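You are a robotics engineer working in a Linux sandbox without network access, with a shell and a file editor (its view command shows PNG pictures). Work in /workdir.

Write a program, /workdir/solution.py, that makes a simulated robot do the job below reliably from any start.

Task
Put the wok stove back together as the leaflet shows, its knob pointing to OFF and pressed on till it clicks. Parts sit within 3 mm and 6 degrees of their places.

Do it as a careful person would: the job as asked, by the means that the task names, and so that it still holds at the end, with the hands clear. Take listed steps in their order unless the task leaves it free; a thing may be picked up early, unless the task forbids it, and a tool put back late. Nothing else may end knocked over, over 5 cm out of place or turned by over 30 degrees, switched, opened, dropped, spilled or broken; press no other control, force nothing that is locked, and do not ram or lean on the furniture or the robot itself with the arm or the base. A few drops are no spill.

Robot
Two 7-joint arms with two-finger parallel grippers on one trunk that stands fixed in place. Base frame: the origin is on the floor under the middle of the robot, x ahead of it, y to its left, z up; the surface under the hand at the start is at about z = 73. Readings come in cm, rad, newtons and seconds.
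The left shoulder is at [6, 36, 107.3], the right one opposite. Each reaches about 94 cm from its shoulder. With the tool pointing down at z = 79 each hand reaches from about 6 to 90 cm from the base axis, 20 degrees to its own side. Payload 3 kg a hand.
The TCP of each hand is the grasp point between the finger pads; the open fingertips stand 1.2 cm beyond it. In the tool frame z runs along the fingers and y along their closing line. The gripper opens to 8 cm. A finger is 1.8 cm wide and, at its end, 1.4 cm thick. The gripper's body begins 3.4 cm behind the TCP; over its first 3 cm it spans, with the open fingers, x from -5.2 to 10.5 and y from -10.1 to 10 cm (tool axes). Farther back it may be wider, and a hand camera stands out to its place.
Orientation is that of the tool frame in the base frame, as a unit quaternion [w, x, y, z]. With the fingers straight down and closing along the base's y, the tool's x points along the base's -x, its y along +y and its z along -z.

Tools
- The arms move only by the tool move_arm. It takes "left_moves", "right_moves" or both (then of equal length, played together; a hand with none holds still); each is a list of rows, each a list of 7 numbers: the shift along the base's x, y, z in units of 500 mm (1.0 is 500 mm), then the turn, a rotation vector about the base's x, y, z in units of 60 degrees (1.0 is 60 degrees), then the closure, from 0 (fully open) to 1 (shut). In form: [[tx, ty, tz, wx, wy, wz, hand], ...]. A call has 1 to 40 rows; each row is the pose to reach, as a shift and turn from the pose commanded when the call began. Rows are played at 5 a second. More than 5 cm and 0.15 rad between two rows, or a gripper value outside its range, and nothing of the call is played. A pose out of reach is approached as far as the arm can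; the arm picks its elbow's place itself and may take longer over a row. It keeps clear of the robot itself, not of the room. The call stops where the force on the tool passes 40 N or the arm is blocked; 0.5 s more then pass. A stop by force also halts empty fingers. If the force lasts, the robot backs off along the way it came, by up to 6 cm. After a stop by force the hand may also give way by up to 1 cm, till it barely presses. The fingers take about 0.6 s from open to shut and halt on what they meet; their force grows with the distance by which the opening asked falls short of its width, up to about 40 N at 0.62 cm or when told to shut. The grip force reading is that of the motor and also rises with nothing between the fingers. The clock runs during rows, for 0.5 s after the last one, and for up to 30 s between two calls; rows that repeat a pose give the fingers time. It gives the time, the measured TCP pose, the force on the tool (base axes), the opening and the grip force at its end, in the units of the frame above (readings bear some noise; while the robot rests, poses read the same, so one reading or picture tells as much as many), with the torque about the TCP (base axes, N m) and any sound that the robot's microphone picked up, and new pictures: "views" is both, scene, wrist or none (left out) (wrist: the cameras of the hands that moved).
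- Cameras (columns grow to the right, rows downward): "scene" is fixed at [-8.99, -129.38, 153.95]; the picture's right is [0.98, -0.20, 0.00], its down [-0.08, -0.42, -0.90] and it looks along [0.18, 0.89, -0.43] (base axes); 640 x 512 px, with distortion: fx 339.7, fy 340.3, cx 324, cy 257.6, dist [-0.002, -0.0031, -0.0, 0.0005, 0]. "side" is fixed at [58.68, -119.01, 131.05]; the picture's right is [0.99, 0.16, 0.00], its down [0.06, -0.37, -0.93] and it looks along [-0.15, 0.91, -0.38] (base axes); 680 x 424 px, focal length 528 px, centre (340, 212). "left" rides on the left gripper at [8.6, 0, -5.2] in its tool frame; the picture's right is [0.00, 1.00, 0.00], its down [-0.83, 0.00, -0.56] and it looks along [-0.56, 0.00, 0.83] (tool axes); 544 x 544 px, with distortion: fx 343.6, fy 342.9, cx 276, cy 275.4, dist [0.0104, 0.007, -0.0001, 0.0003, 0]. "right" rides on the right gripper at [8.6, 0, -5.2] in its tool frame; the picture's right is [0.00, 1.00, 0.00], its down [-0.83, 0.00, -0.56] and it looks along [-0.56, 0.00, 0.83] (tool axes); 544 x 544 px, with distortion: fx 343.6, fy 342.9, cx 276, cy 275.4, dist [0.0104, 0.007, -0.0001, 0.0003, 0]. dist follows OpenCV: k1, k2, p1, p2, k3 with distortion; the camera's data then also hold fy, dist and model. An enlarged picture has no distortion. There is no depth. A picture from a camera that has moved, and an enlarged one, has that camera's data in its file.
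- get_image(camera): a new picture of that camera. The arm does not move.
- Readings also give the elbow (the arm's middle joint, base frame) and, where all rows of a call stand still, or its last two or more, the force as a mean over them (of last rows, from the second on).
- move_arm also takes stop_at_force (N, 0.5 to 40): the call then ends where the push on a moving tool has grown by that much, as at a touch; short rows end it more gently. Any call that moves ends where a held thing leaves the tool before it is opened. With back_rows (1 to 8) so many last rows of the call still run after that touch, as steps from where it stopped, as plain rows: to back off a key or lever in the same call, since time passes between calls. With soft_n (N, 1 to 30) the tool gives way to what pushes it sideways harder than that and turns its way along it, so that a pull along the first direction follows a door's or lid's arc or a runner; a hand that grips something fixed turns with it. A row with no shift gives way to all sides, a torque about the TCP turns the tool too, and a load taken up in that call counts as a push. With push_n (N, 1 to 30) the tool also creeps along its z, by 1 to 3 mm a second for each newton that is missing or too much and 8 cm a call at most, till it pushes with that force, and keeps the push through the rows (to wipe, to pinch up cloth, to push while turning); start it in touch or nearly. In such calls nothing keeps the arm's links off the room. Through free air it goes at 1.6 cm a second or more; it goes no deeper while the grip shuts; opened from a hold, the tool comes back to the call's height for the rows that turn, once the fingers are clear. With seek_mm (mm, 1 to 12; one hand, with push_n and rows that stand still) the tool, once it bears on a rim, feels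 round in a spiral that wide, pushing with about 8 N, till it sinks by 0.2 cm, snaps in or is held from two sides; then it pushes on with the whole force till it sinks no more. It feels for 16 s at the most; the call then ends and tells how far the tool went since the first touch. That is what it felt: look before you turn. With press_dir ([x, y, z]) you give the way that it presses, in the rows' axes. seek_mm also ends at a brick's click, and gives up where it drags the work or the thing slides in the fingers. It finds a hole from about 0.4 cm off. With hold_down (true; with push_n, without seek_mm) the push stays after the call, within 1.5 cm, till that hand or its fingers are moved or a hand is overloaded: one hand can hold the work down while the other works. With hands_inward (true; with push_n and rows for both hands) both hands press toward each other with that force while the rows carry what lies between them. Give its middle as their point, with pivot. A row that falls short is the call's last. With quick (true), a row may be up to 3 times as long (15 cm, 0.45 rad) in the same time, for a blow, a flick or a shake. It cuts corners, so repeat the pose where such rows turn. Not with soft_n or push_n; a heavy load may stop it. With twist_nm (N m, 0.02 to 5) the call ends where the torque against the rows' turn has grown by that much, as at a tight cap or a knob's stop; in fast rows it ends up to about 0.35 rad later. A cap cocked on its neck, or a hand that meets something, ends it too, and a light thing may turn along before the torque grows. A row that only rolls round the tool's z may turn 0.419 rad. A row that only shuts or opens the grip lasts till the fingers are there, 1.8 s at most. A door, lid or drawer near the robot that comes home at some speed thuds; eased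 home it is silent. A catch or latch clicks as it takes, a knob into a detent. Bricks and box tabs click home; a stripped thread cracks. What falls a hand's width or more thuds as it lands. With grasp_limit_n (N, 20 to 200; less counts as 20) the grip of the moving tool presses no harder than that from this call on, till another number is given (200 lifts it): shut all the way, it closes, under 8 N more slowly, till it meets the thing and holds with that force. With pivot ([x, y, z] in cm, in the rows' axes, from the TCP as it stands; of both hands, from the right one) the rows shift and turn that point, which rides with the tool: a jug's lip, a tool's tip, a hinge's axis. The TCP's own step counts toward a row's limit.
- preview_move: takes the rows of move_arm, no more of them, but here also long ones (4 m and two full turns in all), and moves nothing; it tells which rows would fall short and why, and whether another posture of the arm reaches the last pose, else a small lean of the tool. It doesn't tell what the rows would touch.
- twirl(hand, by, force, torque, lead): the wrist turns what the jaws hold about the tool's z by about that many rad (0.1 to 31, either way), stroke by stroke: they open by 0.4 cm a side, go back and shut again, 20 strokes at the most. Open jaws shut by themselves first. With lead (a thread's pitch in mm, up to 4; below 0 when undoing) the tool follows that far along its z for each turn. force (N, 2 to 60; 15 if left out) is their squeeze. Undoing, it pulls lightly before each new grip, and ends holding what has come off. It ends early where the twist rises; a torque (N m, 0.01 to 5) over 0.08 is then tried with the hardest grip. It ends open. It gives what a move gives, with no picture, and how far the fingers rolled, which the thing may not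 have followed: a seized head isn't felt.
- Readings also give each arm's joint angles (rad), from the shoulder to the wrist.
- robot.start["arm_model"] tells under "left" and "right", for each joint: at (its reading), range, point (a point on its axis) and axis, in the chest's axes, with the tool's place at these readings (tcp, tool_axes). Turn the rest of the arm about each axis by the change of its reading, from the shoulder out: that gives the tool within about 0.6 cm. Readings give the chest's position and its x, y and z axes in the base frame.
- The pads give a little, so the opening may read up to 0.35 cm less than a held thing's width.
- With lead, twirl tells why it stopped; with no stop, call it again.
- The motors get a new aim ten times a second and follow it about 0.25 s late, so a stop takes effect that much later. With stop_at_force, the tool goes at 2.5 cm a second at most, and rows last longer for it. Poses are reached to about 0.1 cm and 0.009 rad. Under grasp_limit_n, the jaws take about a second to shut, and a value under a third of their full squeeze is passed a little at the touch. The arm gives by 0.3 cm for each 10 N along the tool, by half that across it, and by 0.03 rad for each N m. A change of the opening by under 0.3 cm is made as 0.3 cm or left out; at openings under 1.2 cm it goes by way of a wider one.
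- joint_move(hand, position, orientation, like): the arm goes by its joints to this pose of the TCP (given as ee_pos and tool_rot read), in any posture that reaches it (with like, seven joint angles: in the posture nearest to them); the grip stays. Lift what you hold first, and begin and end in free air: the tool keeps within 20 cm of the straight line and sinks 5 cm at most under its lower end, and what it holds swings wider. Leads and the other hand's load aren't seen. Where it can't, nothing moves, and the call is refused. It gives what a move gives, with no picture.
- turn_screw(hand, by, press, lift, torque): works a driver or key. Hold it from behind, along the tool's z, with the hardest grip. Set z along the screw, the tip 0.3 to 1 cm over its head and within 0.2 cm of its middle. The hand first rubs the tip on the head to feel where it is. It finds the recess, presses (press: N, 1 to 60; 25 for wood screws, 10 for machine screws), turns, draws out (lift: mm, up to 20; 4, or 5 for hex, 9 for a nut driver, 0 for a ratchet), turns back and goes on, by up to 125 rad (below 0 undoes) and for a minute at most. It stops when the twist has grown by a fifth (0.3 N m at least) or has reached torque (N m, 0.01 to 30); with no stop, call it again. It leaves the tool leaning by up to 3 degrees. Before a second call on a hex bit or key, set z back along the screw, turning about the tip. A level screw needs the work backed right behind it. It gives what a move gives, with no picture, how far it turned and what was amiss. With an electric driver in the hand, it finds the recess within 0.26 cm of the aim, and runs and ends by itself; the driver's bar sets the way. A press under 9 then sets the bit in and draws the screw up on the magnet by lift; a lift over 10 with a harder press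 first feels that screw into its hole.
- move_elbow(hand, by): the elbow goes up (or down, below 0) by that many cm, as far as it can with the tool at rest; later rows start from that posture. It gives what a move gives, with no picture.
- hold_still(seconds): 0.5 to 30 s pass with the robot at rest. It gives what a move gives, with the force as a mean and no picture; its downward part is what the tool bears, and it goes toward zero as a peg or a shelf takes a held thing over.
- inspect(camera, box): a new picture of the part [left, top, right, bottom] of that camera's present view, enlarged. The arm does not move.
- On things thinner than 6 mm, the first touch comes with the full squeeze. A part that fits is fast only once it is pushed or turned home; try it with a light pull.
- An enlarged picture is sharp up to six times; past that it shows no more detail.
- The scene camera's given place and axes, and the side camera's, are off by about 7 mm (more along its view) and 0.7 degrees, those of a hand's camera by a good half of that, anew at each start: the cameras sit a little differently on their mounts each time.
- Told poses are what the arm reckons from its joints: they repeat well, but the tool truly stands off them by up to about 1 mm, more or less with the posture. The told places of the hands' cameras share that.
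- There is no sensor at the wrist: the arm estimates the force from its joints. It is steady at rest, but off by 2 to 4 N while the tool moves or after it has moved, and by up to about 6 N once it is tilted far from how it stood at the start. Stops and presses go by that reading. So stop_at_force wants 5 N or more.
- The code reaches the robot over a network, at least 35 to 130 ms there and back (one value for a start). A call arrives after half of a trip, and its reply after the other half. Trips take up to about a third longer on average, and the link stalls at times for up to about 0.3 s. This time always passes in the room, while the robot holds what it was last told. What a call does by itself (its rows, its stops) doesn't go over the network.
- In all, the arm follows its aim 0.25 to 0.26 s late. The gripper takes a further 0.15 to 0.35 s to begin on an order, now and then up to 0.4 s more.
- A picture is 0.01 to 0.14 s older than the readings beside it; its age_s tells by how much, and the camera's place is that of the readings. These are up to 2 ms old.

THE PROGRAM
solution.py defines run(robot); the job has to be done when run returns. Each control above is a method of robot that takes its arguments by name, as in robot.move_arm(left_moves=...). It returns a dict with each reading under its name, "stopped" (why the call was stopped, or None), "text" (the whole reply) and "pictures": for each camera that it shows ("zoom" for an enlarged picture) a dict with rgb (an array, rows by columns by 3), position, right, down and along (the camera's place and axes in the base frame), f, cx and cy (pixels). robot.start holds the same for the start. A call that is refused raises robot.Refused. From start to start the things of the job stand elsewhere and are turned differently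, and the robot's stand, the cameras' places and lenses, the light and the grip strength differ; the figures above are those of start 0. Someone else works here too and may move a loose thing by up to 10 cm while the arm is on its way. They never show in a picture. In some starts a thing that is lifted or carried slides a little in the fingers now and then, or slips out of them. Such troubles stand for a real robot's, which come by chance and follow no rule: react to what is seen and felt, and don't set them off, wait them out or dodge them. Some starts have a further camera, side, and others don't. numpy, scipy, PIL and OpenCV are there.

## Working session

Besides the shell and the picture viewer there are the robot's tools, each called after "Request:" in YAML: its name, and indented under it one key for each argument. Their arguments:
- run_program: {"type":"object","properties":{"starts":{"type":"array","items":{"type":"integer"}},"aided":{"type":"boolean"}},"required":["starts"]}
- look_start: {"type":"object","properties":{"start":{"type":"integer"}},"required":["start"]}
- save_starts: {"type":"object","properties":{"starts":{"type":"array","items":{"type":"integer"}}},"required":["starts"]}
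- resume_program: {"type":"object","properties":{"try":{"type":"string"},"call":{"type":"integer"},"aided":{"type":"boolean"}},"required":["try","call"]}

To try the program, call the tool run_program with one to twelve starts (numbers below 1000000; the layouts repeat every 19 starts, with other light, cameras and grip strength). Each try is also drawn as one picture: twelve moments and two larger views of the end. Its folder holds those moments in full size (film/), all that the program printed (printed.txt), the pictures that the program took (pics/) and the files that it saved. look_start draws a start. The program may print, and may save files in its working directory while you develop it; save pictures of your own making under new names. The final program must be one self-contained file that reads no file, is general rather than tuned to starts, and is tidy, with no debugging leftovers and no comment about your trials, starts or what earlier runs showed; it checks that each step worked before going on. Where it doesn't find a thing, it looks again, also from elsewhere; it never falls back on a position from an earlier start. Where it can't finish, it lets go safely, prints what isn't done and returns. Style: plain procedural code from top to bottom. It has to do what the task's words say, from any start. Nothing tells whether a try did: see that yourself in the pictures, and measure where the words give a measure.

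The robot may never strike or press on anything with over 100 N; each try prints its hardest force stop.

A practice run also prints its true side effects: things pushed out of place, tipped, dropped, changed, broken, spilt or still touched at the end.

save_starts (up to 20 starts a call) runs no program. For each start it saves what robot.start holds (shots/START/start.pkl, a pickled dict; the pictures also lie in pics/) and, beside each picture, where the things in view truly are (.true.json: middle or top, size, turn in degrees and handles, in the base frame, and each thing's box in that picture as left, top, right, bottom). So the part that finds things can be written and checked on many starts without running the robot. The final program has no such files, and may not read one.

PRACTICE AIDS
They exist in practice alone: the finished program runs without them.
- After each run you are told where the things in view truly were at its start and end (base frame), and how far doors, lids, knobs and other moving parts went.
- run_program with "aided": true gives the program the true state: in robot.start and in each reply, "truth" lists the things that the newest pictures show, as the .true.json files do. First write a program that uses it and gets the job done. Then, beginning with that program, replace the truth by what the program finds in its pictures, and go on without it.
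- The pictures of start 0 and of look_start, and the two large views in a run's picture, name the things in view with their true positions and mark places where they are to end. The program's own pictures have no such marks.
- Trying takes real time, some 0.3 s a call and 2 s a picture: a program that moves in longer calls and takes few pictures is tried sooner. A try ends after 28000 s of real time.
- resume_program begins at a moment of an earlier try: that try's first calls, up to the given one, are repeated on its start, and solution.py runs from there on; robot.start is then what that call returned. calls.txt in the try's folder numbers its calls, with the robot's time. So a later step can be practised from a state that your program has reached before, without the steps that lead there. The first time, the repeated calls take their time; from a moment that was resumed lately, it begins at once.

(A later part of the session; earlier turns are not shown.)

```bash
cd /workdir/dev && cat src/d_arms.py src/e_find.py
```

```text
# ---------------------------------------------------------------- arms

DOWN = turn("y", 180)
OPEN = 8.0


class Stuck(Exception):
    """The job can't go on."""


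class Dropped(Exception):
    """The held part has left the fingers."""


def tool_pose(reading, hand):
    pose = shift(*reading[hand + "_ee_pos"])
    pose[:3, :3] = Rotation.from_quat(np.roll(reading[hand + "_tool_rot"], -1)).as_matrix()
    return pose


def make_arm(robot, hand):
    """`aim` and `asked` are the commanded pose and opening, `tool` and `opening` the measured ones.

    `stove` is where the stove stands by this arm's own camera and joints.
    """
    start = robot.start
    tool, picture = tool_pose(start, hand), start["pictures"][hand]
    shoulder = np.add(start["chest position"], np.dot(start["arm_model"][hand]["point"][1], start["chest axes"]))
    return SimpleNamespace(robot=robot, hand=hand, side=np.sign(shoulder[1]), shoulder=shoulder,
                           aim=tool, tool=tool, asked=OPEN, opening=start[hand + "_opening"], load=None,
                           force=np.zeros(3), snapped=False, stove=None,
                           lens=picture, mount=inverse(tool) @ told_camera(picture), mount_error=np.eye(4))


def play(arm, poses, **options):
    """Moves the tool through the poses. Tells whether it got to the last one."""
    for first in range(0, len(poses), 20):
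        batch = poses[first:first + 20]
        rows = [[*(pose - arm.aim)[:3, 3] / 50, *rotation_of(pose @ inverse(arm.aim)) / np.radians(60),
                 1 - arm.asked / OPEN] for pose in batch]
        reply = arm.robot.move_arm(**{arm.hand + "_moves": np.array(rows).tolist()}, **options)
        arm.tool, arm.opening = tool_pose(reply, arm.hand), reply[arm.hand + "_opening"]
        arm.force = np.array(reply[arm.hand + "_force"])
        arm.snapped |= any(sound in str(reply.get("heard")) for sound in ("snap", "click"))
        fell_short = "out of reach" in reply["text"] or np.linalg.norm((arm.tool - batch[-1])[:3, 3]) > 2.5
        arm.aim = arm.tool if reply["stopped"] or fell_short or "push_n" in options else batch[-1]
        if arm.load and arm.opening < arm.load.width - 0.45:
            item, arm.load = arm.load.item, None
            item.pose, item.last_seen, item.astray = None, arm.tool, True
            raise Dropped
        miss = inverse(batch[-1]) @ arm.aim
        if reply["stopped"] or fell_short and np.linalg.norm([*miss[:3, 3], *10 * rotation_of(miss)]) > 1:
            return False
    return True


def grip(arm, opening):
    arm.asked = min(opening, OPEN)
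    for _ in range(3):
        if play(arm, [arm.aim] * 3):
            break


def spare_reach(arm, pose):
    """How much farther the wrist could be from the shoulder."""
    flange = pose[:3, 3] - 20.7 * pose[:3, 2] - arm.shoulder
    along = flange @ pose[:3, 2]
    return 71.9 - np.hypot(along, np.linalg.norm(flange - along * pose[:3, 2]) - 8.8)


def within_reach(arm, pose, spare=2.5):
    """The pose, drawn in towards the shoulder if it is too far out."""
    inward = unit((arm.shoulder - pose[:3, 3]) * [1, 1, 0])
    for _ in range(3):
        pose = shift(*inward * max(spare - spare_reach(arm, pose), 0)) @ pose
    return pose


def easiest_yaw(arm, pose):
    return heading_of(pose[:3, 3] - arm.shoulder) - 45 * arm.side


def yaw_of(arm, pose):
    """The hand's turn about the vertical, counted the way round that its wrist can go."""
    *_, z, w = Rotation.from_matrix((pose @ DOWN)[:3, :3]).as_quat()
    easiest = easiest_yaw(arm, pose)
    return easiest + wrap(2 * heading_of((w, z)) - easiest)


def twist_of(arm, pose):
    """How far the wrist's last joint is from the middle of its range, with the elbow up."""
    flange = pose[:3, 3] - 20.7 * pose[:3, 2] - arm.shoulder
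    outward, span = unit(flange), np.clip(71.9 - spare_reach(arm, pose), 20, 71.8)
    rise = np.arccos((32.6 ** 2 + span ** 2 - 39.3 ** 2) / (2 * 32.6 * span))
    elbow = 32.6 * (np.cos(rise) * outward + np.sin(rise) * unit(UP - outward[2] * outward))
    by_yaw = yaw_of(arm, pose) - easiest_yaw(arm, pose)
    return by_yaw + wrap(heading_of((elbow - flange) @ pose[:3, :3]) + 45 * arm.side - by_yaw)


def line(arm, start, goal, pace=3.5):
    """Evenly spaced poses from one pose to another."""
    ends = []
    for pose in (start, goal):
        yaw = yaw_of(arm, pose)
        ends.append([*pose[:3, 3], yaw, *rotation_of(turn("z", -yaw) @ pose @ DOWN)])
    change = np.subtract(ends[1], ends[0])
    angle = np.radians(abs(change[3])) + np.linalg.norm(change[4:])
    count = int(max(np.linalg.norm(change[:3]) / pace, angle / 0.13)) + 1
    return [shift(*a[:3]) @ turn("z", a[3]) @ spin(a[4:]) @ DOWN for a in np.linspace(*ends, count + 1)[1:]]


def glide(arm, goal, pace=3.5, **options):
    return play(arm, line(arm, arm.aim, goal, pace) + [goal], **options)


def gap_between(first, second):
    """About how far apart two things are."""
    gaps = []
    for one, other in ((first, second), (second, first)):
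        points = carry(inverse(other.pose) @ one.pose, one.shape.edges[::3, 0])
        gaps.append(depth_outside(other.shape, points).min())
    return min(gaps) - first.margin - second.margin


def clearance(moving, standing):
    return min((gap_between(a, b) for a in moving for b in standing), default=np.inf)


def hand_at(pose, opening, load=None):
    things = [thing(PALM, pose, 0.25), thing(fingers(round(opening, 1)), pose)]
    return things + ([thing(load.item.kind.shape, pose @ load.pose)] if load else [])


def held_by(arm):
    return [thing(arm.load.item.kind.shape, arm.tool @ arm.load.pose, 0.15)] if arm.load else []


def travel(arm, goal, standing):
    """Goes up, across and down to the goal, no higher than it takes to clear what stands about, and ends slowly."""
    start = arm.aim
    spare = min(spare_reach(arm, start), spare_reach(arm, goal), 2.5)
    for height in min(start[2, 3], goal[2, 3]) + np.arange(0, 30, 2):
        ends = [raised(pose, max(height - pose[2, 3], 0)) for pose in (start, goal)]
        across = [within_reach(arm, pose, spare) for pose in ends[:1] + line(arm, *ends)]
        if all(clearance(hand_at(pose, arm.opening, arm.load), standing) > (2 if arm.load else 1.2) for pose in across):
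            break
    corners = [start] + across + [goal]
    path = [start] + [pose for a, b in zip(corners, corners[1:]) for pose in line(arm, a, b, 3.5 if arm.load else 4.5)]
    paces = [1.1 if np.linalg.norm((pose - goal)[:3, 3]) < 4 else 5 for pose in path[1:]]
    if not play(arm, [pose for a, b, pace in zip(path, path[1:], paces) for pose in line(arm, a, b, pace)] + [goal]):
        return False
    if np.linalg.norm((arm.tool - goal)[:3, 3]) > 0.15:
        # A push leaves the robot's commanded pose a little off `aim`, which shows only in free air.
        arm.aim = arm.tool
        glide(arm, goal)
    return True


def rest_pose(arm):
    return shift(40, 42 * arm.side, 108) @ DOWN


def unwind(arm):
    """Takes the hand up and back to its rest by the joints, into the posture that the arm began in."""
    glide(arm, raised(arm.aim, max(100 - arm.aim[2, 3], 0)))
    try:
        reply = arm.robot.joint_move(hand=arm.hand, position=rest_pose(arm)[:3, 3].tolist(), orientation=[0, 0, 1, 0],
                                     like=list(arm.robot.start[arm.hand + "_joint angles"]))
    except arm.robot.Refused:
        return
    arm.aim = arm.tool = tool_pose(reply, arm.hand)


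def viewpoint(arm, point, distance, yaw, lean):
    """Where the tool has to be for its camera to face a point."""
    pose = turn("z", yaw) @ turn("y", -lean) @ DOWN
    return within_reach(arm, shift(*(point - carry(pose @ arm.mount, UP * distance))) @ pose)


def look(arm, target=None):
    """The hand camera's view, enlarged to a thing and its margin if one is given."""
    size = np.array(arm.lens["rgb"].shape[1::-1])
    middle, half = size / 2, size.min() / 2
    if target:
        camera = arm.tool @ arm.mount @ arm.mount_error
        points = carry(inverse(camera) @ target.pose, target.shape.edges[:, 0])
        scale = arm.lens["f"] / np.maximum(points[:, 2:], 2)
        pixels = [arm.lens["cx"], arm.lens["cy"]] + scale * points[:, :2]
        low = (pixels - scale * target.margin).min(0).clip(0, size)
        high = (pixels + scale * target.margin).max(0).clip(0, size)
        half = np.clip((high - low).max() / 2, half / 6, half)
        middle = np.clip((low + high) / 2, half, size - half)
    area = [int(value) for value in (*middle - half, *middle + half)]
    picture = arm.robot.inspect(camera=arm.hand, box=area)["pictures"]["zoom"]
    own_fingers = thing(fingers(round(arm.opening, 1)), arm.tool, 0.15)
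    return make_view(picture, told_camera(picture) @ arm.mount_error, [own_fingers])


# ---------------------------------------------------------------- finding things

TABLE_GUESS = 73.0

# Points of the worktop to face, each with the hand's yaw and lean.
STATIONS = [(66, -22, 0, -15), (66, 22, 0, -15), (64, -1, 0, -15), (48, -38, 0, -25), (48, 38, 0, -25),
            (42, 1, 0, -30), (80, -12, 170, -35), (80, 12, -170, -35), (72, -45, 60, -15), (72, 45, -60, -15)]

# Yaws and leans for seeing a point on the left from all round.
ALL_ROUND = [(35, -15), (-20, -15), (-90, -10), (-170, -30)]

# Views of the stove for checking a camera: yaw, lean and how far to aim beside its middle.
CHECK_VIEWS = [(0, -25, 0), (0, 25, 6), (65, 0, -7), (-65, 0, 7), (-160, -30, -6), (-110, -15, 0), (-35, 10, -6), (35, -10, 6)]


def pose_of(job, item):
    return job.stove @ item.seat if item.seated else item.pose


def scenery(job, without=None):
    """All that is known to stand about."""
    if job.stove is None:
        return []
    things = [thing(TABLE, raised(job.board, -BOARD_HEIGHT)), thing(BOARD, job.board), thing(STOVE, job.stove)]
    things += [thing(HOLDER, pose) for pose in job.holders] + job.giving_hand
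    return things + [thing(item.kind.shape, pose_of(job, item)) for item in job.items
                     if pose_of(job, item) is not None and item is not without]


def screens(job, without=None):
    """The things that may hide a part."""
    return scenery(job, without)[2:]


def level_at(job, x, y):
    on_board = depth_outside(BOARD, carry(inverse(job.board), [[x, y, job.board[2, 3] - 0.5]]))[0] < 0
    return job.board[2, 3] - (0 if on_board else BOARD_HEIGHT)


def go(job, arm, goal):
    """Takes a hand to a pose, once the other hand is out of its way. Tells whether it got there."""
    if clearance(hand_at(goal, arm.opening, arm.load), scenery(job)) < -0.3:
        return False
    standing = scenery(job) + ([] if job.board is None else [thing(BEHIND_BOARD, job.board)])
    for other in job.arms:
        if other is not arm and not other.load and np.linalg.norm((other.aim - rest_pose(other))[:3, 3]) > 1:
            if not travel(other, rest_pose(other), standing):
                unwind(other)
    if travel(arm, goal, standing):
        return True
    unwind(arm)
    return travel(arm, goal, standing)


def view_from(job, station):
    x, y, yaw, lean = station
    arm = next(arm for arm in job.arms if arm.side * y >= 0)
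    if arm.asked < OPEN:
        grip(arm, OPEN)
    go(job, arm, viewpoint(arm, np.array([x, y, TABLE_GUESS]), 48, yaw, lean))
    return arm, look(arm)


def board_under(stove):
    return shift(*stove[:3, 3]) @ turn("z", heading_of(stove[:3, 0])) @ shift(-1.8, 0, -STOVE_HEIGHT)


def locate_stove(job):
    for station in STATIONS:
        _, view = view_from(job, station)
        pose, score = find_stove(view, TABLE_GUESS + BOARD_HEIGHT + STOVE_HEIGHT)
        if score > 0.5:
            job.stove, job.board = pose, board_under(pose)
            return
    raise Stuck("the stove was not found")


def refit_stove(view, pose, others, half, turns=(-2, 0, 2), stiff=FREE):
    guess = best_of([sweep(view, STOVE, pose @ turn("z", degrees), half, others, 250) for degrees in turns])[0]
    return best_of([fit([view], STOVE, first, others, (0.4,) + COARSE, stiff) for first in (pose, guess)])


def solve_mount(sightings, stove):
    """The error of a camera's told pose, and the stove's pose, that agree with all its sightings."""
    marks = FITTINGS.edges[::25, 0]

    def unpack(values):
        return shift(*values[:3]) @ spin(values[3:6]), stove @ shift(*values[6:9]) @ spin(values[9:])

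    def misfit(values):
        error, pose = unpack(values)
        terms = [0.6 * values[:3], 40 * values[3:6], 300 * pose[2, :2]]
        for told, seen in sightings:
            expected, found = carry(inverse(told @ error) @ pose, marks), carry(seen, marks)
            terms.append((expected[:, :2] * found[:, 2:] / expected[:, 2:] - found[:, :2]).ravel())
        return np.concatenate(terms)

    return unpack(least_squares(misfit, np.zeros(12)).x)


def feel_plate(job, arm):
    """Pictures tell heights least well, so the shut fingertips touch the stove's plate lightly."""
    spot = job.stove @ shift(-8, 0, 1.2) @ DOWN
    grip(arm, 0)
    go(job, arm, raised(spot, 1.5))
    for _ in range(12):
        if not glide(arm, raised(arm.aim, -0.25), 0.1) or (arm.tool - arm.aim)[2, 3] > 0.2:
            break
    rise = (arm.tool - spot)[2, 3]
    glide(arm, raised(spot, 5))
    arm.mount_error = inverse(arm.mount) @ shift(0, 0, -rise) @ arm.mount @ arm.mount_error
    job.stove = raised(job.stove, rise)


def calibrate(job, arm):
    """Looks at the stove from several sides to learn how the camera really sits on the hand."""
    sightings = []
    facing = heading_of(job.stove[:3, 3] - arm.shoulder)
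    for yaw, lean, aside in CHECK_VIEWS:
        yaw = facing + yaw * arm.side
        go(job, arm, viewpoint(arm, job.stove[:3, 3] + carry(turn("z", yaw), [0, aside, 0]), 31, yaw, lean))
        view = look(arm, thing(FITTINGS, job.stove, 3))
        pose, score = refit_stove(view, job.stove, [], 1.5 if sightings else 3.0)
        if score > 0.5:
            sightings.append((view.camera @ inverse(arm.mount_error), view.to_camera @ pose))
            arm.mount_error, job.stove = solve_mount(sightings, job.stove)
        if len(sightings) == 5:
            feel_plate(job, arm)
            arm.stove, job.board = job.stove, board_under(job.stove)
            return
    raise Stuck(f"the {arm.hand} hand's camera could not be checked against the stove")


def refit_board(job, view):
    guess = sweep(view, BOARD, job.board, 4, screens(job), 200)[0]
    pose, score = fit([view], BOARD, guess, screens(job), (0.5, 0.4, 0.3, 0.2, 0.15), LEVEL)
    if score > 0.5:
        job.board = pose


def is_resting(job, item, pose):
    """Whether a part would touch something there, and not reach into anything but a holder."""
    part_there, standing = [thing(item.kind.shape, pose)], scenery(job, item)
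    solid = [one for one in standing if one.shape is not HOLDER]
    return clearance(part_there, standing) < 0.5 and clearance(part_there, solid) > -0.5


def sight(job, arm, item, guess, resting=True):
    """Takes an enlarged picture round a guess. Gives the part's pose if it is seen to rest there."""
    view, others = look(arm, thing(item.kind.shape, guess, 2.0)), screens(job, item) + held_by(arm)
    pose = measure(view, item.kind, guess, others, item.astray)
    if pose is None or tilt_of(pose) > 42 and not item.astray or share_in_sight(view, item.kind.shape, pose, others) < 0.4:
        return None
    return pose if not resting or is_resting(job, item, pose) else None


def seen_again(job, arm, item, resting=True):
    """Measures a part anew, or forgets it if it has left its place."""
    pose = sight(job, arm, item, item.pose, resting)
    if pose is None:
        forget(item)
    item.pose = pose
    return pose is not None


def confirm(job, arm, item, guess):
    """As `sight`, but from two places for a part that has gone astray or that may be a drawing on the leaflet."""
    pose = sight(job, arm, item, guess)
    if pose is None or carry(inverse(job.board), pose[:3, 3])[0] < 16 and not item.astray:
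        return pose
    if item.kind is SUPPORT:
        return None
    glide(arm, shift(-3, -8 * arm.side, 0) @ arm.aim)
    again = sight(job, arm, item, pose)
    if again is None:
        return None
    middle = UP * height_of(item.kind.shape) / 2
    agree = np.linalg.norm(carry(again - pose, middle)) < 0.5 and abs(again[:3, 2] @ pose[:3, 2]) > 0.99
    return again if agree else None


def hunt(job, arm, view, item):
    """Looks more closely at the likeliest places for a part in a wide view."""
    shape, others = item.kind.standing or item.kind.shape, screens(job)
    unexplained = without_edges_of(view, scenery(job)[1:])
    matches = scan(unexplained, shape, lambda x, y: level_at(job, x, y), heading_of(job.board[:3, 0]), others)
    free = [pose for pose, match in matches if match > 0.35 and clearance([thing(shape, pose)], others) > -0.8]
    for guess in free[:4]:
        item.pose = confirm(job, arm, item, guess)
        if item.pose is not None:
            if item.kind is SUPPORT:
                job.holders.append(item.pose)
            return


def likely_poses(job, view, shape, point):
    """How a round part may lie near a point, any way up, on the stove or beside it; best first."""
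    standing = scenery(job)
    unexplained, guesses = without_edges_of(view, standing[1:]), []
    for x, y in np.mgrid[-12:13:8, -12:13:8].reshape(2, -1).T + point:
        beyond_stove = depth_outside(CASING, carry(inverse(job.stove), [[x, y, job.stove[2, 3] - 3]]))[0]
        levels = [level_at(job, x, y)] if beyond_stove > -4 else []
        levels += [job.stove[2, 3] + 0.5, job.stove[2, 3] + 3.5] if beyond_stove < 4 else []
        guesses += [shift(x, y, z) @ pose for z in levels for pose in attitudes(shape)]
    matches = [sweep(unexplained, shape, guess, 4.1, samples=60) for guess in guesses if not is_edge_on(view, guess)]
    fits = [fit([view], shape, guess, screens(job), (0.5, 0.4) + COARSE) for guess, _ in ranked(matches)[:60]]
    return apart([(pose, score + sweep(unexplained, shape, pose, 0.1)[1]) for pose, score in fits if score > 0.35
                  and not is_edge_on(view, pose) and abs(clearance([thing(shape, pose)], standing)) < 1.8], 1.0)


def seek_fallen(job, item, x, y):
    """Looks from four sides for the room that a fallen support's dark body takes up near a point."""
    views = [view_from(job, (x, y, yaw * np.sign(y), lean))[1] for yaw, lean in ALL_ROUND]
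    shape, reaches = SUPPORT.shape, (0.5, 0.4) + COARSE
    for other in job.items:
        if other.kind is SUPPORT and other.pose is not None and not other.seated:
            askew = [other.pose @ turn(axis, degrees) for axis in "xy" for degrees in (-8, 0, 8)]
            knocked, score = best_of(fit(views, shape, guess, screens(job, other), reaches) for guess in askew)
            if score > 0.5 and tilt_of(inverse(other.pose) @ knocked) > 3:
                other.pose, other.astray = knocked, True
    corner, size = np.array([x - 20, y - 20, job.board[2, 3] - 2]), (80, 80, 40)
    cells = corner + 0.5 * (np.indices(size).reshape(3, -1).T + 0.5)
    light = [thing(CASING, job.stove)] + [thing(HOLDER, pose) for pose in job.holders]
    dark = [thing(FITTINGS, job.stove)] + [one for one in screens(job)[1:] if one.shape is not HOLDER]
    votes = sum(dark_votes(view, cells, light, dark) for view in views).clip(-1, None)
    for one in scenery(job):
        votes[depth_outside(one.shape, carry(inverse(one.pose), cells)) < 0] = -3
    unexplained = [without_edges_of(view, scenery(job)[1:]) for view in views]
    guesses = [item.last_seen] + filling_poses(unexplained, votes.reshape(size), corner, 0.5)[:100]
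    for pose, score in ranked(fit(views, shape, guess, screens(job), reaches) for guess in guesses):
        is_another = any(abs(pose - one.pose).max() < 0.9 for one in dark if one.shape is shape)
        if score > 0.61 and not is_another and is_resting(job, item, pose):
            item.pose = pose
            return


def rummage(job, item, x, y):
    """Seeks a part that has gone astray near a point, looking more closely at its likeliest poses."""
    if item.kind is SUPPORT:
        return seek_fallen(job, item, x, y)
    for yaw, lean in ALL_ROUND[::-2]:
        arm, view = view_from(job, (x, y, yaw * np.sign(y), lean))
        for guess, _ in likely_poses(job, view, item.kind.shape, (x, y))[:4]:
            item.pose = confirm(job, arm, item, guess)
            if item.pose is not None:
                return


def survey(job, station):
    """Forgets the loose parts that have left their places in this view, and seeks the missing ones."""
    arm, view = view_from(job, station)
    refit_board(job, view)
    for item in job.items:
        shape, others = item.kind.standing or item.kind.shape, screens(job, item)
        if not item.seated and item.pose is not None and share_in_sight(view, shape, item.pose, others) == 1:
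            if sweep(view, shape, item.pose, 0.5, others)[1] < 0.3:
                forget(item)
    missed = set()
    for item in job.items:
        fallen_support = item.kind is SUPPORT and item.astray
        if not item.seated and item.pose is None and item.kind.name not in missed and not fallen_support:
            hunt(job, arm, view, item)
            if item.pose is None:
                missed.add(item.kind.name)


def forget(item):
    item.last_seen, item.pose = item.pose, None


def locate(job, item):
    """Looks from one station after another, nearest to the part's last place first."""
    x, y = item.last_seen[:2, 3]
    stations = sorted(STATIONS, key=lambda station: np.hypot(station[0] - x, station[1] - y))
    if item.astray and item.pose is None:
        rummage(job, item, x, y)
    for station in stations:
        if item.pose is None:
            survey(job, station)
    for station in [(x, y)] + stations:
        if item.pose is None:
            item.astray = True
            rummage(job, item, *station[:2])
    if item.pose is None:
        raise Stuck(f"the {item.kind.name} was not found")
```

```bash
cd /workdir/dev && cat src/f_plan.py
```

```text
# ---------------------------------------------------------------- planning

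APPROACH_SLACK = 1.3


def spun(place):
    return [place @ turn("z", degrees) for degrees in range(0, 360, 15)]


def alike(kind, place):
    """The poses of a part that do as well as this one."""
    return [place] if kind.keyed else spun(place)


def grasps(kind):
    """Each way to hold a part: its cost, the tool's pose on the part and the width held; best first."""
    ways = []
    for way in kind.holds:
        for lean in range(-50, 51, 10):
            reach_down = 1.2 * np.cos(np.radians(lean)) + 0.9 * abs(np.sin(np.radians(lean)))
            for rank, tips in enumerate(way.tips):
                cost = way.cost + rank + max(lean / 7, -lean / 10) * (2 if way.at[1] else 1)
                spot = way.side @ shift(*way.at, tips + reach_down)
                poses = [spot @ turn("z", degrees) @ turn("y", -lean) @ DOWN for degrees in way.turns]
                ways += [SimpleNamespace(cost=cost, pose=pose, width=way.width) for pose in poses]
    return sorted(ways, key=lambda way: way.cost)


def fouls_part(kind, way):
    palm, open_fingers = hand_at(way.pose, way.width + APPROACH_SLACK)
    part_there = thing(kind.shape, np.eye(4))
    return gap_between(palm, part_there) < 0.15 or gap_between(open_fingers, part_there) < 0


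def strain(arm, pose, before):
    """What a pose costs the arm in reach, in the wrist's twist and in turning from the pose before."""
    reach = min(spare_reach(arm, pose), spare_reach(arm, raised(pose, 5)))
    yaw, sideways = yaw_of(arm, pose), max(tilt_of(pose @ DOWN) - 50, 0)
    if reach < 0.4 or sideways > 50 or abs(yaw - easiest_yaw(arm, pose)) > 160:
        return np.inf
    twist = abs(twist_of(arm, pose)) + 2.1 * sideways
    if twist > 150:
        return np.inf
    across = max(-arm.side * pose[1, 3] - 12, 0)
    turning = abs(yaw - yaw_of(arm, before))
    return max(3 - reach, 0) ** 2 + max(twist - 115, 0) / 20 + turning / 150 + across / 4 + sideways / 10


def backed_off(job, pose, distance):
    """A grasp's pose, backed off by the steepest way between the pads, or straight back from the other hand."""
    way = -pose[:3, 2] if job.giving_hand else unit(UP - pose[2, 1] * pose[:3, 1])
    return shift(*distance * way) @ pose


def crowding(job, item, pose, opening, least):
    """What a pose costs by being near other things or near a grasp that failed; nearer than `least` won't do."""
    hand = hand_at(pose, opening) + hand_at(backed_off(job, pose, 2.5), opening)[1:]
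    standing = scenery(job, item)
    if clearance(hand, standing) < least:
        return np.inf
    beside = clearance([thing(one.shape, raised(one.pose, 0.6), one.margin) for one in hand], standing)
    behind = clearance(hand, [thing(BEHIND_BOARD, job.board)])
    failures = sum(np.linalg.norm((pose - failed)[:3, 3]) < 1 and np.linalg.norm(rotation_of(pose @ inverse(failed))) < 0.3
                   for failed in job.failed_grasps)
    return 5 * max(0.8 - beside, 0) + 3 * max(1.5 - behind, 0) + 2.5 * failures


def best_pose(job, arm, item, places, grasp, opening, before, limit=np.inf, least=0.12):
    """The cheapest pose of the tool for a grasp on a part at any one of the places, with its cost."""
    poses = [place @ grasp for place in places]
    best = np.inf, None
    for cost, pose in sorted(((strain(arm, pose, before), pose) for pose in poses), key=lambda way: way[0]):
        if cost >= min(best[0], limit):
            break
        cost += crowding(job, item, pose, opening, least)
        if cost < best[0] - 0.05:
            best = cost, pose
    return best


def plan_move(job, item, stops):
    """The best hand and grasp to take a part to some stops, each a choice of places; or None."""
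    kind, best, limit = item.kind, None, 40.0
    for way in grasps(kind):
        if way.cost >= limit or fouls_part(kind, way):
            continue
        for arm in (arm for arm in job.arms if not arm.load):
            cost, pick = best_pose(job, arm, item, alike(kind, item.pose), way.pose, way.width + APPROACH_SLACK,
                                   arm.aim, limit - way.cost)
            cost += way.cost
            for places in stops:
                if cost < limit:
                    cost += best_pose(job, arm, item, places, way.pose, way.width + kind.slack, pick, limit - cost)[0]
            if cost < limit:
                best, limit = SimpleNamespace(arm=arm, grasp=inverse(item.pose) @ pick, width=way.width, cost=cost), cost
    return best


def pose_for(job, arm, places, before):
    """The tool's pose that brings the held part to one of the places, or None."""
    load = arm.load
    opening = load.width + load.item.kind.slack
    return best_pose(job, arm, load.item, places, inverse(load.pose), opening, before, least=-0.15)[1]


def free_places(job, item):
    """Places on the board with room for a part; roomy ones near where it was come first."""
    places = [job.board @ shift(x, y, 0) for x in range(-11, 11, 3) for y in range(-34, 35, 4)]
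    rooms = [(place, clearance([thing(item.kind.shape, place)], screens(job, item))) for place in places]
    return [place for place, _ in ranked((place, min(room, 10) - 0.1 * np.linalg.norm((place - item.last_seen)[:2, 3]))
                                         for place, room in rooms if room > 0.7)]
```

```bash
cd /workdir/dev && cat src/g_work.py
```

```text
# ---------------------------------------------------------------- handling the parts

def take_hold(job, item, stops):
    """Closes in on a part, measuring it anew on the way, and grips it. Gives the arm that holds it, or None."""
    for distance in (11, 4):
        plan = plan_move(job, item, stops) or plan_move(job, item, [])
        if plan is None:
            return None
        arm = plan.arm
        grip(arm, plan.width + APPROACH_SLACK if distance < 5 else OPEN)
        planned = item.pose @ plan.grasp
        if not (go(job, arm, within_reach(arm, backed_off(job, planned, distance), 0.4)) and seen_again(job, arm, item)):
            job.failed_grasps.append(planned)
            return None
    if tilt_of(plan.grasp @ inverse(planned) @ item.pose) > 12:
        return None
    goal = item.pose @ plan.grasp
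    near = backed_off(job, goal, 3)
    glide(arm, near, 1)
    glide(arm, goal, 0.4, stop_at_force=14)
    if np.linalg.norm((arm.tool - goal)[:3, 3]) < 0.35:
        grip(arm, 0)
        if abs(arm.opening - plan.width) < 0.45:
            if item.kind.reversible and plan.grasp[2, 2] > 0:
                item.pose = item.pose @ overturned(item.kind.shape)
            arm.load = SimpleNamespace(item=item, pose=inverse(arm.tool) @ item.pose, width=plan.width)
            forget(item)
            return arm
        grip(arm, plan.width + APPROACH_SLACK)
    glide(arm, near, 1)
    job.failed_grasps.append(goal)
    return None


def pick_up(job, item, stops):
    arm = take_hold(job, item, stops)
    if arm:
        glide(arm, raised(arm.aim, 2.5), 0.6)
    return arm


def measure_load(arm):
    """Measures how the part sits in the fingers."""
    kind, guess = arm.load.item.kind, arm.tool @ arm.load.pose
    pose = measure_held(look(arm, thing(kind.shape, guess, 1.8)), kind, guess, arm.tool)
    if pose is not None:
        arm.load.pose = inverse(arm.tool) @ pose


def measure_stove(job, arm):
    """Measures the stove in the same camera and posture as the held part, so that their errors cancel."""
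    stove, score = refit_stove(look(arm), arm.stove, screens(job)[1:] + held_by(arm), 0.6, (0,), SLIDING)
    job.stove = stove if score > 0.5 else arm.stove


def steer(arm, goal):
    """Brings the held part's foot to its goal more exactly than the joints' friction would."""
    foot = arm.load.pose[:3, 3]
    glide(arm, goal, 0.5)
    for _ in range(4):
        miss = (carry(goal, foot) - carry(arm.tool, foot)) * [1, 1, 0]
        if np.linalg.norm(miss) < 0.02:
            break
        play(arm, [shift(*0.6 * miss) @ arm.aim] * 2)


def beside(arm, pose):
    """A support's dark foot and the hole for it show well only side by side."""
    return shift(*2.8 * pose[:3, 1] * np.sign(pose[:3, 1] @ (arm.shoulder - pose[:3, 3]))) @ pose


def hover(job, arm, slot):
    """Holds the part over its seat, or another slot, till it is measured to be in line. Gives the tool's goal."""
    item, kind = arm.load.item, arm.load.item.kind
    for looks in range(6):
        place = job.stove @ raised(item.seat, kind.glides) if slot is None else slot
        if not kind.keyed:
            place = place @ turn("z", heading_of((inverse(place) @ arm.tool @ arm.load.pose)[:3, 0]))
        goal = pose_for(job, arm, alike(kind, place), arm.aim)
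        if goal is None:
            return None
        over = raised(beside(arm, goal) if kind is SUPPORT else goal, kind.entry + (1.0 if looks else 2.0))
        if looks and np.linalg.norm((over - arm.tool)[:3, 3]) < 0.5 and tilt_of(inverse(over) @ arm.tool) < 3:
            return goal
        if not (go(job, arm, raised(over, 0.5)) and glide(arm, over)):
            return None
        measure_load(arm)
        if slot is None:
            measure_stove(job, arm)
    return None


def press(arm, goal, force):
    """Pushes down ever harder, keeping the tool over its goal, till something snaps in or the push is firm."""
    for _ in range(25):
        aside = ((goal - arm.tool)[:3, 3] + 0.01 * arm.force) * [1, 1, 0]
        step = np.clip(0.015 * (force + 1 - arm.force[2]), 0.08, 0.25)
        free = play(arm, [shift(*0.6 * aside - step * UP) @ arm.aim] * 2)
        if not free or arm.snapped or arm.force[2] > force or (goal - arm.tool)[2, 3] > 0.35:
            break
    glide(arm, raised(goal, (arm.tool - goal)[2, 3]))


def lower(arm, goal):
    """Lowers the held part into a seat. Gives how far short of it the part stopped."""
    kind = arm.load.item.kind
    arm.snapped = False
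    steer(arm, raised(goal, kind.entry + 0.25))
    glide(arm, raised(arm.aim, -kind.entry - 0.35), 0.15, stop_at_force=10)
    if (arm.tool - goal)[2, 3] > 0.8 * kind.entry:
        play(arm, [arm.aim] * 5, push_n=12, seek_mm=3, press_dir=[0, 0, -1])
    short = (arm.tool - goal)[2, 3]
    if short < 0.8 * kind.entry and (short > 0.12 or kind.tight):
        press(arm, goal, kind.tight or 15)
    return (arm.tool - goal)[2, 3]


def let_go(arm):
    load, arm.load = arm.load, None
    grip(arm, load.width + load.item.kind.slack)
    load.item.pose = arm.tool @ load.pose
    glide(arm, raised(arm.aim, 4), 0.8)
    grip(arm, OPEN)
    glide(arm, raised(arm.aim, 3))


def put_down(job, arm, slot=None):
    """Sets the held part into its seat, or another slot, and lets go. Tells whether it went in."""
    entry = arm.load.item.kind.entry
    for _ in range(4):
        goal = hover(job, arm, slot)
        if goal is None:
            break
        if lower(arm, goal) < max(0.2, entry - 1.0):
            let_go(arm)
            return True
        glide(arm, raised(goal, entry + 1.0), 0.5)
    return False


def stand_on_board(job, arm, attitude):
    """Sets the held part down on a free place of the board, if the hand can. Tells whether it could."""
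    for place in free_places(job, arm.load.item):
        goal = pose_for(job, arm, spun(place @ attitude), arm.aim)
        if goal is not None and go(job, arm, raised(goal, 3)):
            glide(arm, raised(goal, -2.0), 0.2, stop_at_force=8)
            let_go(arm)
            return True
    return False


def hand_over(job, giver, stops):
    """Holds out a part's top side for the other hand to take. Gives the arm that holds it in the end."""
    item = giver.load.item
    place = shift(58, 0, job.stove[2, 3] + 21) @ turn("x", (45 if item.kind is SUPPORT else 90) * giver.side)
    goal = pose_for(job, giver, spun(place), giver.aim)
    if goal is None or not go(job, giver, goal):
        return giver
    measure_load(giver)
    job.giving_hand = hand_at(giver.tool, giver.opening)
    item.pose = giver.tool @ giver.load.pose
    taker = take_hold(job, item, stops)
    item.pose, job.giving_hand = None, []
    if taker is None:
        return giver
    giver.load = None
    grip(giver, giver.opening + 1.5)
    glide(giver, giver.aim @ shift(0, 0, -10), 1)
    measure_load(taker)
    return taker


def free_holders(job, item):
    """The empty holders, either way round, nearest to a support's last place first."""
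    solid = [one for one in screens(job) if one.shape is not HOLDER]
    holders = [holder for holder in job.holders if clearance([thing(SUPPORT.shape, holder)], solid) > 0.3]
    holders.sort(key=lambda holder: np.linalg.norm((holder - item.last_seen)[:2, 3]))
    return [holder @ turn("z", degrees) for degrees in (0, 180) for holder in holders]


def set_aside(job, arm):
    """Puts the held part where it can be taken anew: a support into a holder, else upright on the board if it can."""
    item = arm.load.item
    if item.kind is SUPPORT and any(put_down(job, arm, slot) for slot in free_holders(job, item)):
        return
    if not stand_on_board(job, arm, np.eye(4)):
        arm = hand_over(job, arm, [spun(place) for place in free_places(job, item)[:1]])
        lying = SUPPORT_LYING if item.kind is SUPPORT else [overturned(item.kind.shape)]
        if not any(stand_on_board(job, arm, attitude) for attitude in [np.eye(4), *lying]):
            raise Stuck(f"there is no way to set the {item.kind.name} down")


def drag_poses(job, arm, track):
    """The tool's poses that take the held support's foot along a track, turning with the arm; or None."""
    best, limit = None, np.inf
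    for degrees in range(0, 360, 10):
        places = [point @ turn("z", degrees + heading_of(point[:3, 3] - arm.shoulder)) for point in track]
        costs, poses = zip(*[best_pose(job, arm, arm.load.item, [place], inverse(arm.load.pose), 1.0, arm.aim, least=0)
                             for place in places])
        if sum(costs) < limit:
            best, limit = poses, sum(costs)
    return best


def drag_track(job, item, height):
    """Places at some height in a part's hole, from where it is to the stove's left, away from the leaflet."""
    along, start = job.stove[:3, :3] @ [0.08, 1, 0], item.pose[:3, 3] + height * UP
    return [shift(*start + far * along) for far in np.linspace(0, 26 - carry(inverse(job.stove), start)[1], 12)]


def hook_and_drag(job, arm, item):
    """Lowers the held support's foot into a part's hole and pulls the part along."""
    for looks in range(6):
        poses = drag_poses(job, arm, drag_track(job, item, 1.4))
        if poses is None:
            return
        if looks:
            steer(arm, raised(poses[0], 1.7))
            glide(arm, raised(arm.aim, -1.7), 0.15, stop_at_force=7)
            if (arm.tool - poses[0])[2, 3] < 0.4:
                glide(arm, poses[-1], 0.5, stop_at_force=12)
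                item.pose = shift(*(arm.tool @ arm.load.pose)[:2, 3], item.pose[2, 3])
                glide(arm, raised(arm.aim, 3), 0.4)
                return
            glide(arm, raised(poses[0], 2.5), 0.5)
        if not go(job, arm, raised(beside(arm, poses[0]), 2.5)):
            return
        measure_load(arm)
        if not seen_again(job, arm, item):
            return


def drag_out(job, item):
    """Gets a part out from behind the stove, where no hand can take it, with a support for a hook."""
    if clearance([thing(item.kind.shape, place) for place in drag_track(job, item, 0)], screens(job, item)) < 0.3:
        raise Stuck(f"the {item.kind.name} can neither be reached nor dragged out")
    hook = next(other for other in job.items if other.kind is SUPPORT)
    locate(job, hook)
    arm = pick_up(job, hook, [spun(place) for place in drag_track(job, item, 0.9)[::11]])
    if arm is not None:
        hook_and_drag(job, arm, item)
        set_aside(job, arm)


def nudge_poses(rim, lean):
    """Poses in which a flat side of the shut fingers touches a point of a rim; the rim's x points outward."""
    by_edge = [rim @ turn("y", -lean) @ shift(0.9, 0, 0.6) @ turn("z", degrees) for degrees in (0, 180)]
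    by_back = [rim @ turn("x", side * lean) @ shift(1.45, 0, 0.6) @ turn("z", degrees)
               for side in (1, -1) for degrees in (90, -90)]
    return [pose @ DOWN for pose in by_edge + by_back]


def push_along(job, arm, start, end):
    """Lowers the shut fingers to one pose, pushes gently to another and takes them away."""
    grip(arm, 0)
    if go(job, arm, raised(start, 3)):
        far = np.linalg.norm((end - start)[:3, 3])
        if glide(arm, start, 0.4, stop_at_force=8):
            glide(arm, end, max(far / 15, 0.1), stop_at_force=8)
        glide(arm, shift(*0.6 / far * (start - end)[:3, 3]) @ arm.aim, 0.2)
        glide(arm, raised(arm.aim, 7), 1)
    grip(arm, OPEN)


def dislodge(job, item):
    """Pushes a part that has fallen beside the stove towards more room."""
    shape, rims = item.kind.shape, []
    for point, _, *faces in carry_edges(item.pose, shape.edges[::len(shape.edges) // 70]):
        outward, level = min(faces, key=lambda face: abs(face[2])), level_at(job, *point[:2])
        rim = shift(*point[:2], max(point[2] - 0.3, level + 1)) @ turn("z", heading_of(outward))
        moved = shift(*-5 * rim[:3, 0]) @ item.pose
        if point[2] < level + 3 and level_at(job, *moved[:2, 3]) >= level:
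            rims.append((rim, clearance([thing(shape, moved)], screens(job, item))))
    for (rim, _), lean, arm in product(ranked(rims), (0, 20, 40), job.arms):
        start = best_pose(job, arm, None, nudge_poses(rim @ shift(0.7, 0, 0), lean), np.eye(4), 0, arm.aim)[1]
        if start is not None:
            track = [shift(*-far * rim[:3, 0]) @ start for far in (2, 4, 5.7)]
            if all(strain(arm, pose, start) + crowding(job, item, pose, 0, 0.12) < 10 for pose in track):
                return push_along(job, arm, start, track[-1])


def make_room(job, item):
    """For a part that no hand can take: takes its like instead, clears the way to it, or drags or pushes it out."""
    for other in [one for one in job.items if one is not item and not one.seated and one.pose is not None]:
        without = SimpleNamespace(**{**vars(job), "items": [one for one in job.items if one is not other]})
        if other.kind is item.kind and plan_move(job, other, []):
            item.pose, item.astray, other.pose, other.astray = other.pose, other.astray, item.pose, item.astray
            return
        near = np.linalg.norm((other.pose - item.pose)[:3, 3]) < 16
        if near and other.kind is not SUPPORT and plan_move(without, item, []):
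            arm = pick_up(job, other, [])
            return arm and set_aside(job, arm)
    x, y, _ = carry(inverse(job.stove), item.pose[:3, 3])
    if item.kind is CROWN and x > 12 and abs(y) < 22:
        return drag_out(job, item)
    if item.astray:
        dislodge(job, item)
    forget(item)


def is_seated(job, item, limit=0.28):
    off = inverse(job.stove @ item.seat) @ item.pose
    turned = abs(heading_of(off[:3, 0])) if item.kind.keyed else 0
    return np.linalg.norm(off[:3, 3]) < limit and tilt_of(off) < 4 and turned < 4


def press_with_tips(arm, item):
    """Presses a part home with the shut fingers, from where the hand stands over it."""
    grip(arm, 0)
    top = item.pose[2, 3] + height_of(item.kind.shape)
    glide(arm, raised(arm.aim, top + 1.8 - arm.aim[2, 3]), 1)
    glide(arm, raised(arm.aim, -1.0), 0.15, stop_at_force=8)
    press(arm, arm.tool, 35)
    glide(arm, raised(arm.aim, 5))
    grip(arm, OPEN)


def nudge(job, item):
    """Pushes a ring that lies off its seat to the middle; straight, or else along the gap between two supports."""
    shape, off = item.kind.shape, carry(inverse(job.stove), item.pose[:3, 3])[:2]
    for heading, lean, arm in product((heading_of(off), 90 * round(heading_of(off) / 90)), range(0, 41, 10), job.arms):
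        rim = arm.stove @ item.seat @ turn("z", heading) @ shift(radius_of(shape) - 0.08, 0, height_of(shape))
        goal = best_pose(job, arm, item, nudge_poses(rim, lean), np.eye(4), 0, arm.aim)[1]
        if goal is not None:
            return push_along(job, arm, shift(*(np.linalg.norm(off) + 0.4) * rim[:3, 0]) @ goal, goal)


def check_rings(job):
    """The rings sit loosely on shallow steps and may shift. Tells whether the upper one sits well in the end.

    It is pushed back if it can be, else it is to be put on anew unless the crown is in the fingers' way.
    """
    arm = job.arms[0]
    for item in [item for item in job.items if item.seated and item.kind in (FLAME_RING, RING_CAP)][-1:]:
        seat = job.stove @ item.seat
        for yaw, limit in (0, 0.18), (30, 0.18), (-30, 0.22), (0, 0.28):
            go(job, arm, viewpoint(arm, seat[:3, 3], 24, yaw, 5))
            measure_stove(job, arm)
            item.pose = sight(job, arm, item, job.stove @ item.seat, resting=False)
            if item.pose is not None and is_seated(job, item, limit):
                return True
            if item.pose is not None and np.linalg.norm((item.pose - seat)[:3, 3]) < 1.5 and limit < 0.28:
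                nudge(job, item)
        if not any(other.seated and other.kind is CROWN for other in job.items):
            item.seated, item.astray, item.last_seen = False, True, seat
        return False
    return True


def try_to_install(job, item):
    """One go at taking a part to its seat; what comes of it is checked in a picture."""
    for other in job.items:
        if other is item or other.astray:
            locate(job, other)
    if plan_move(job, item, []) is None:
        return make_room(job, item)
    stops = [alike(item.kind, job.stove @ raised(item.seat, item.kind.glides))]
    arm = pick_up(job, item, stops)
    if arm is None:
        return
    held_low_down = item.kind is SUPPORT and inverse(arm.load.pose)[2, 3] < 5.5
    if held_low_down:
        arm = hand_over(job, arm, stops)
    pointer_unseen = item.kind is KNOB and tilt_of(item.last_seen) > 45
    if pointer_unseen or not put_down(job, arm):
        set_aside(job, arm)
        return check_rings(job)
    item.pose = job.stove @ item.seat if item.kind is SUPPORT else raised(item.pose, -item.kind.glides)
    item.astray = False
    if item.kind is KNOB and not arm.snapped:
        press_with_tips(arm, item)
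    if seen_again(job, arm, item, resting=False):
        item.seated = is_seated(job, item) and (arm.snapped or item.kind is not KNOB)
    else:
        item.astray = True


def assemble(job):
    while not all(item.seated for item in job.items):
        item = next(item for item in job.items if not item.seated)
        if item.tries == 12:
            raise Stuck(f"the {item.kind.name} could not be brought into its seat")
        item.tries += 1
        with suppress(Dropped):
            try_to_install(job, item)
        if item.seated and item.kind is CENTRE_CAP:
            check_rings(job)
    if not check_rings(job):
        raise Stuck("the ring cap has shifted on its seat")


def stand_clear(job):
    """Lowers whatever is still held till it rests, lets go of it and takes both hands away."""
    for arm in job.arms:
        if arm.load:
            with suppress(Dropped):
                glide(arm, raised(arm.aim, -40), 0.3, stop_at_force=8)
                let_go(arm)
    for arm in job.arms:
        go(job, arm, rest_pose(arm))


def run(robot):
    items = [SimpleNamespace(kind=kind, seat=seat, pose=None, last_seen=shift(66, 0, TABLE_GUESS),
                             seated=False, astray=False, tries=0)
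             for kind in LEAFLET_ORDER for seat in kind.seats]
    job = SimpleNamespace(arms=[make_arm(robot, hand) for hand in ("right", "left")],
                          stove=None, board=None, holders=[], giving_hand=[], failed_grasps=[], items=items)
    try:
        locate_stove(job)
        for arm, station in zip(job.arms, STATIONS):
            calibrate(job, arm)
            survey(job, station)
        assemble(job)
    except (Stuck, robot.Refused) as trouble:
        left_over = ", ".join(item.kind.name for item in items if not item.seated)
        print(f"Not done: {trouble}. Still to go on: {left_over or 'nothing else'}.")
    stand_clear(job)
```

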